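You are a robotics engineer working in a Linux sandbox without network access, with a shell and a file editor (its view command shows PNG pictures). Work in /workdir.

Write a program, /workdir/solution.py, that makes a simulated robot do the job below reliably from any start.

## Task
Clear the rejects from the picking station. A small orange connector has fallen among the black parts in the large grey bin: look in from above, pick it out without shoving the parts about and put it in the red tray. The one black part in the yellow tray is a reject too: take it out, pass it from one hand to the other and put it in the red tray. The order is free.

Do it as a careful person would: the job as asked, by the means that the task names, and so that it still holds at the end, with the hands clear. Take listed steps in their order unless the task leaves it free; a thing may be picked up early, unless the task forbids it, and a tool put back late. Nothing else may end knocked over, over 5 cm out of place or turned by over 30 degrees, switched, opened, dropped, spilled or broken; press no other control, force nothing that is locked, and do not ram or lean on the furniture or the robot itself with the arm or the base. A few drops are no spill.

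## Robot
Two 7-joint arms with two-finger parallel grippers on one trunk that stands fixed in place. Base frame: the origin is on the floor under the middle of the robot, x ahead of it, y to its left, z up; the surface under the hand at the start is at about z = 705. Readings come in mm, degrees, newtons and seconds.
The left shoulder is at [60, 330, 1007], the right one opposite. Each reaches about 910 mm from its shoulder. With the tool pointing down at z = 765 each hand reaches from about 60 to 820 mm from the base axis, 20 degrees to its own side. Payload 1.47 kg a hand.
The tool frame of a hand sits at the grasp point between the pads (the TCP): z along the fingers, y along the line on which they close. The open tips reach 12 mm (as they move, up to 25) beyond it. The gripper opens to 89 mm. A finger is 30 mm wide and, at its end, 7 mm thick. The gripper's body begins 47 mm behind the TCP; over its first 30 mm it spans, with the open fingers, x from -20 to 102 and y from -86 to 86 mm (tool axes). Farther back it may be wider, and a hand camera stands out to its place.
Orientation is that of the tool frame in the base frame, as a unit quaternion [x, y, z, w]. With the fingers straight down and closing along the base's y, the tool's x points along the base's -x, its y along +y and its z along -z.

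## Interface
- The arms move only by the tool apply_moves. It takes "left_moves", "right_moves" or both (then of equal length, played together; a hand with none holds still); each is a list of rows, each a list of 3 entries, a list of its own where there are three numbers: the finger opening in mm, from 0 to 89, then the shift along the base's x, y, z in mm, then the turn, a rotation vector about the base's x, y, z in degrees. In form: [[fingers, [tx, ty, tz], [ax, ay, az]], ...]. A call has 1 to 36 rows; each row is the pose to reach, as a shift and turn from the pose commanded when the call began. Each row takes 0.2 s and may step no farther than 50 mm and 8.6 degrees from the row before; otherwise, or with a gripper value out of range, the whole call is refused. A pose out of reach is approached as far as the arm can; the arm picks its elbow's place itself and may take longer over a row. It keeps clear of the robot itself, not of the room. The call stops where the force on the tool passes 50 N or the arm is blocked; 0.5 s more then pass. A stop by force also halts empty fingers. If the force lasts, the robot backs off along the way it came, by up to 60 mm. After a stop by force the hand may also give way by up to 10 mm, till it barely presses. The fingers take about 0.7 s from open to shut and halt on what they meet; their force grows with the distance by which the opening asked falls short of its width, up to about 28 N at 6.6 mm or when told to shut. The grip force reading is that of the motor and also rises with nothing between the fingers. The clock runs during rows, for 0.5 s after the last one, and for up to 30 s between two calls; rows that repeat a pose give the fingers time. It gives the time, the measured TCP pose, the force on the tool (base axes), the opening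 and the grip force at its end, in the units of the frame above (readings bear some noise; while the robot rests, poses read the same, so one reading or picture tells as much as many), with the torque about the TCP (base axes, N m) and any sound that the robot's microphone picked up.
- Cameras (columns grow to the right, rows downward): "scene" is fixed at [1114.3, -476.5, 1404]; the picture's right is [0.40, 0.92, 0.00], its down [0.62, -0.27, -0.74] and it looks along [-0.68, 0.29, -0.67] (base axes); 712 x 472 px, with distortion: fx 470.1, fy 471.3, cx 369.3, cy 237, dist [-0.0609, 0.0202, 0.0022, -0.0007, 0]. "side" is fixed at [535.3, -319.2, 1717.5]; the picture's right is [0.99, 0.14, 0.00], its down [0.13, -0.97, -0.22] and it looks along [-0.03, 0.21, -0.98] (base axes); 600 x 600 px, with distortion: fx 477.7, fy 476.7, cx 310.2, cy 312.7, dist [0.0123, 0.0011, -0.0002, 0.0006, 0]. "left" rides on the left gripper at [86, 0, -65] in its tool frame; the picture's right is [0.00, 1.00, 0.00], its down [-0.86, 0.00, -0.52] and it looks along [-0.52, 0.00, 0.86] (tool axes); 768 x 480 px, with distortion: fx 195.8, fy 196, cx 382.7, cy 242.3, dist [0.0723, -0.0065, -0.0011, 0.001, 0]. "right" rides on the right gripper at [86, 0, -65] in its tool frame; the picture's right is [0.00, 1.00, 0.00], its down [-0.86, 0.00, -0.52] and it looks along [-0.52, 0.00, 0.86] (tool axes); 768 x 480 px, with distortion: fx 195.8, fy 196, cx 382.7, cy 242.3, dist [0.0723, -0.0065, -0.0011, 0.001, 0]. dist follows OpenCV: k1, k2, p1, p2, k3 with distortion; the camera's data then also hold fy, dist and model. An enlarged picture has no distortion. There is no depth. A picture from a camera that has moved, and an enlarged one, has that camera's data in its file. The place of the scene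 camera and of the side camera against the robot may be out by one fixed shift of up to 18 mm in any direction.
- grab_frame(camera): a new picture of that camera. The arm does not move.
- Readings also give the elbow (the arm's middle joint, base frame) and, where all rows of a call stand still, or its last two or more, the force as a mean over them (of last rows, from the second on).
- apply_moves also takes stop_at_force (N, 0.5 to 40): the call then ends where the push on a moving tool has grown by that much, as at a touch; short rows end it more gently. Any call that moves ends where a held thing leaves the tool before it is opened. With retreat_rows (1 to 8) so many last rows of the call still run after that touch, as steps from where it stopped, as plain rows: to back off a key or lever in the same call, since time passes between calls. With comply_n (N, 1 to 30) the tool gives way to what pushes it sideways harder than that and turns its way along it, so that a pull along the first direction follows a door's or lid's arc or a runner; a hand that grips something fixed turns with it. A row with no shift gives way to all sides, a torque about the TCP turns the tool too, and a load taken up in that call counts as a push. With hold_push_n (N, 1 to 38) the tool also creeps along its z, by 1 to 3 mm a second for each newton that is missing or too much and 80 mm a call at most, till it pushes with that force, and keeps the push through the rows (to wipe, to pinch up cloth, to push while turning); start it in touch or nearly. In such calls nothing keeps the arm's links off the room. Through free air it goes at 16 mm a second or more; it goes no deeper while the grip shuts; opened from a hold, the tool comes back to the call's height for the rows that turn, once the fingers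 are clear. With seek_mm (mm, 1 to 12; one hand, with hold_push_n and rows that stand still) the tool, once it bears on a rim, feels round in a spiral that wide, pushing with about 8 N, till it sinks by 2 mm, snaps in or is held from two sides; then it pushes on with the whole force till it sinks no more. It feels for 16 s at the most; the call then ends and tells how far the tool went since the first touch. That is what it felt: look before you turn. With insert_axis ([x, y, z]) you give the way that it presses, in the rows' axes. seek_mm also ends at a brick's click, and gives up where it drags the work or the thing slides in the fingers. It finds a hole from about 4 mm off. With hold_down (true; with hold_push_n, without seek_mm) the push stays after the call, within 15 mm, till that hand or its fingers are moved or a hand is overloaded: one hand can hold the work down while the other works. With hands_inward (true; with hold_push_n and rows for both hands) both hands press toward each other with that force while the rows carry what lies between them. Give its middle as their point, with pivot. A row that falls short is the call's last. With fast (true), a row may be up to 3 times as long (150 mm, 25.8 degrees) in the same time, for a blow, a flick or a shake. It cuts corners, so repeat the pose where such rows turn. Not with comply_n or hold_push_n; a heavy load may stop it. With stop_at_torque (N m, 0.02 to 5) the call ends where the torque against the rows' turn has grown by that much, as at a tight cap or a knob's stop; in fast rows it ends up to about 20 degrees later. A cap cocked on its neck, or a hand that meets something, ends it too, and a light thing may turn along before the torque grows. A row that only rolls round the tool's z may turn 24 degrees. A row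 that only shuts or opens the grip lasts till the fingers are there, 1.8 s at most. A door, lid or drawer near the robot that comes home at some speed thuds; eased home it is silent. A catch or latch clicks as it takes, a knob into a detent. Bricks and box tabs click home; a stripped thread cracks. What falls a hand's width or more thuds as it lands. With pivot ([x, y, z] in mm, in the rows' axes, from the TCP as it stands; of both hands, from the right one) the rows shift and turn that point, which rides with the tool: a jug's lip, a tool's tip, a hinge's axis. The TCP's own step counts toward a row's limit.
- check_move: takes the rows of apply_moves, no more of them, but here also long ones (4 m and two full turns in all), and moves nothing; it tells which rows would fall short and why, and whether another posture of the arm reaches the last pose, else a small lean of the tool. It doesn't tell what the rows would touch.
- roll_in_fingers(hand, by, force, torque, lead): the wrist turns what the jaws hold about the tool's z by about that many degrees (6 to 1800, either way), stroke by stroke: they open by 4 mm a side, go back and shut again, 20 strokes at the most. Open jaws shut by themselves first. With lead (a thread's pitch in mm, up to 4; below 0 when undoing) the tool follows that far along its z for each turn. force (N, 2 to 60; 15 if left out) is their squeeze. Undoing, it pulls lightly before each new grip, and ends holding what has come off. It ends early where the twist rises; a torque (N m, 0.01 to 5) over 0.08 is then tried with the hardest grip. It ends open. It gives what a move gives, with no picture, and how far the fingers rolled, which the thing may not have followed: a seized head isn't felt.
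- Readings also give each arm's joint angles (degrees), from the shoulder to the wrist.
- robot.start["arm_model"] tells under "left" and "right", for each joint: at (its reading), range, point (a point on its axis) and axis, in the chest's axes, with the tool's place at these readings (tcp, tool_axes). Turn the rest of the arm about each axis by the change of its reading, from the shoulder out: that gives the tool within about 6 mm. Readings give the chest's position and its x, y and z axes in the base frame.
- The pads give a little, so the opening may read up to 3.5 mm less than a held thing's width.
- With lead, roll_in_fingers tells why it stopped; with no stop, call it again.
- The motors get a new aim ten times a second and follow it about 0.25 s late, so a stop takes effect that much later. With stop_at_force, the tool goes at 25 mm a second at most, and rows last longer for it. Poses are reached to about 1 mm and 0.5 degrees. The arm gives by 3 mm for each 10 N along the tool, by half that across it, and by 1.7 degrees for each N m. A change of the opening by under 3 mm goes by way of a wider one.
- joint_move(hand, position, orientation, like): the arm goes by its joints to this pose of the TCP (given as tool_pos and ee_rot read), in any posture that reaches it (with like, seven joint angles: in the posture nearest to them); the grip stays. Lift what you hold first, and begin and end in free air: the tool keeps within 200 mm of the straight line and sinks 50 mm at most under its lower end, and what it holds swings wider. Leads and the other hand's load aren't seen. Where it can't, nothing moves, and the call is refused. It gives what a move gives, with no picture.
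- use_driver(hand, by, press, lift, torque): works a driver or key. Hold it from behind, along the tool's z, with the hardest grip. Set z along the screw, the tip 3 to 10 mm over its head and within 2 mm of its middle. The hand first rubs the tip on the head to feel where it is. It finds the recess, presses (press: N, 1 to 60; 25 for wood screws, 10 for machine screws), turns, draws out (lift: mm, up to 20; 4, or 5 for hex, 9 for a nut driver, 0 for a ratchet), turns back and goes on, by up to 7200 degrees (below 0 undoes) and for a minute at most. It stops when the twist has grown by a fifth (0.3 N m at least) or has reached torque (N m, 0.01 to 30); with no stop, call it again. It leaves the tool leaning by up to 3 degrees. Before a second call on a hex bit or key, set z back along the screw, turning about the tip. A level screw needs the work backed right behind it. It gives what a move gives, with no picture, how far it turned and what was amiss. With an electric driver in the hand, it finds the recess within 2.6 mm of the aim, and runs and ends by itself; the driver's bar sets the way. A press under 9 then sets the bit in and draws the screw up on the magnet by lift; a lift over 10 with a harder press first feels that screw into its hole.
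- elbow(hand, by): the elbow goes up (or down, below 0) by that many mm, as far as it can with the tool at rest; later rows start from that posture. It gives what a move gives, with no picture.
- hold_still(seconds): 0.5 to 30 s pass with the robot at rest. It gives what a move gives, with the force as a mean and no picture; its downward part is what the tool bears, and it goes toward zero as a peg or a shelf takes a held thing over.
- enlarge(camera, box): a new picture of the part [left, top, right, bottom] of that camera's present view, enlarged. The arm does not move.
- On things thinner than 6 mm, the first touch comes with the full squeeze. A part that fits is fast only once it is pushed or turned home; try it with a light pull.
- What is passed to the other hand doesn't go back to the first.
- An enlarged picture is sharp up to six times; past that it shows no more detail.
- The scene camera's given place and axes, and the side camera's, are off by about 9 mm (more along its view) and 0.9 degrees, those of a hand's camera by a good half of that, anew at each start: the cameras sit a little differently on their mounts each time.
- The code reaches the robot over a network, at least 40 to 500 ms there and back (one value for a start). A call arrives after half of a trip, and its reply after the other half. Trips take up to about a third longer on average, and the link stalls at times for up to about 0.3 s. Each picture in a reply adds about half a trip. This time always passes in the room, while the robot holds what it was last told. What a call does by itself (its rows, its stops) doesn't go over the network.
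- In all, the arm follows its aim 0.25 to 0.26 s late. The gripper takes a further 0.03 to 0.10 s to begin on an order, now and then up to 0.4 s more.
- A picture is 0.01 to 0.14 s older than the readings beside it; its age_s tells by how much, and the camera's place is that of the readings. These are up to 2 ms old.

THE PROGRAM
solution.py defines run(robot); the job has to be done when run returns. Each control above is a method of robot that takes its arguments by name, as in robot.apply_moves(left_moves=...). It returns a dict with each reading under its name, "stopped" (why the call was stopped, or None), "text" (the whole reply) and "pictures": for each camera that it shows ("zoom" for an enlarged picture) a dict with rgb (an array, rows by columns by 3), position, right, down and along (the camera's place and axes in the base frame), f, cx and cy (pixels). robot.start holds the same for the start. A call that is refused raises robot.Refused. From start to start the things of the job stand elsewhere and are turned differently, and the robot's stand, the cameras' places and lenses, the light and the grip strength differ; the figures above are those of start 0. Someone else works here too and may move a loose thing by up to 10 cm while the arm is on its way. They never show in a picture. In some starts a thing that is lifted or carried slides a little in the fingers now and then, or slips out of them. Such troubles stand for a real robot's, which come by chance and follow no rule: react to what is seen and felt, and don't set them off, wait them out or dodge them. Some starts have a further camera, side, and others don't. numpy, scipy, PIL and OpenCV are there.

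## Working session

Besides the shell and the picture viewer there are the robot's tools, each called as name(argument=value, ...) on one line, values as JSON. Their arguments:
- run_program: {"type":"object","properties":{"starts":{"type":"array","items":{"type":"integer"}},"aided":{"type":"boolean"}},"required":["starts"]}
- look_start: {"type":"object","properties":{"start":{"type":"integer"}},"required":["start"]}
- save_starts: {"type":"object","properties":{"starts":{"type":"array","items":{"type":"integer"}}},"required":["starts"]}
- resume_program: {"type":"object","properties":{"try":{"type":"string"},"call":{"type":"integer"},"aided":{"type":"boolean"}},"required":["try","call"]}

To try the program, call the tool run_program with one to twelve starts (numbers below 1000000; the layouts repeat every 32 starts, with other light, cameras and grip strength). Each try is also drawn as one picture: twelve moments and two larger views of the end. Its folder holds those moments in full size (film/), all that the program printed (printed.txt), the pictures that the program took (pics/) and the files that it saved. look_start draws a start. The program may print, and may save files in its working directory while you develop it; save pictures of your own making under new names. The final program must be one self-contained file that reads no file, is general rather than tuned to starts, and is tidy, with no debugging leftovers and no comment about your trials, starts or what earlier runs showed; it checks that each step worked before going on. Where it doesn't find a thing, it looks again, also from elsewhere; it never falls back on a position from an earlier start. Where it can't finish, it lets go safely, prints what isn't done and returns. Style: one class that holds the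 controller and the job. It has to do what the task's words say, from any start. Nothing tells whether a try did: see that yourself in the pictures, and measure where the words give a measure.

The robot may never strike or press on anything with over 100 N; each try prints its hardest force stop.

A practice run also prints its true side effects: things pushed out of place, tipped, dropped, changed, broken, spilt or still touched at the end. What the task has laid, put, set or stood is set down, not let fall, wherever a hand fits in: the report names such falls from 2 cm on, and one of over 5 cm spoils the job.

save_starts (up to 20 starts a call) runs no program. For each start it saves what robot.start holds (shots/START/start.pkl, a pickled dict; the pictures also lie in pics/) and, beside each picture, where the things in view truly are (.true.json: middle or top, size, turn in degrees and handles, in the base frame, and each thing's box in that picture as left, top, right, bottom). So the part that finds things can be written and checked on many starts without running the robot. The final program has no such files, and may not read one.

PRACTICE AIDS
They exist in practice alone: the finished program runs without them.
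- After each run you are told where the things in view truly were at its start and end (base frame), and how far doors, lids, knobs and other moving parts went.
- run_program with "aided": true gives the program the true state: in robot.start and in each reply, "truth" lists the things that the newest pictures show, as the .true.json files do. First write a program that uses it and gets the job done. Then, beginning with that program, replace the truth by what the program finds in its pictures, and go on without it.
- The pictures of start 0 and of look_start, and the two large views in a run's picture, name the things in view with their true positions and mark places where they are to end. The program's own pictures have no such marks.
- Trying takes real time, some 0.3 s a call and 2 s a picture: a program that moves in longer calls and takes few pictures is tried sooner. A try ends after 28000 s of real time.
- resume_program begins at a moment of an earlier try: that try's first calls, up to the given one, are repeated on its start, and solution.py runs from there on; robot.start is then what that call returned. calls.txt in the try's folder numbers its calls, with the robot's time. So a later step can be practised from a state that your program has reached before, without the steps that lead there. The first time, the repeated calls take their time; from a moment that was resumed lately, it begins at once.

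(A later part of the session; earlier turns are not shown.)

View /workdir/dev/final019.png

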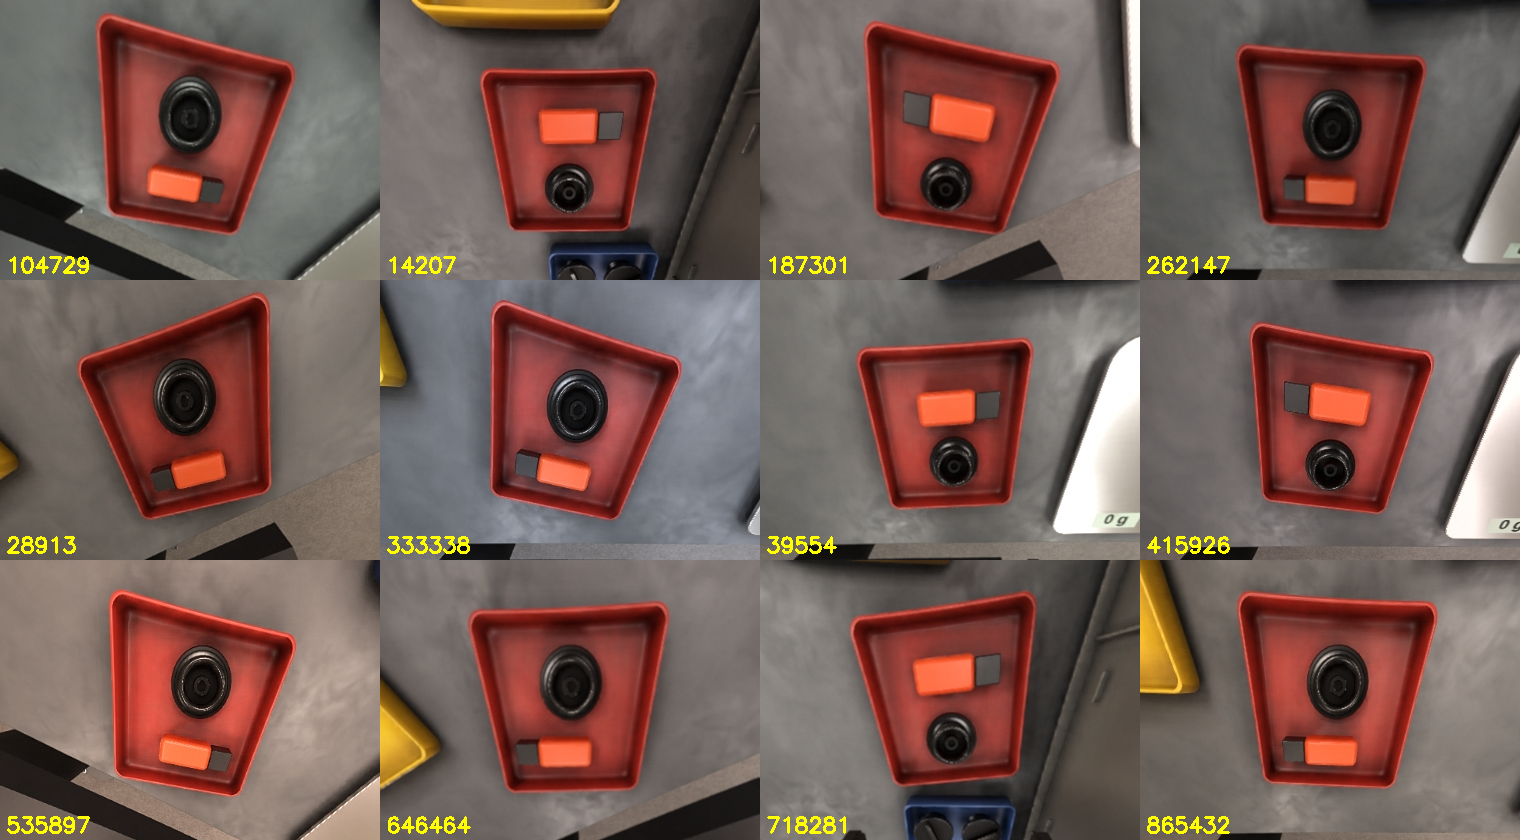

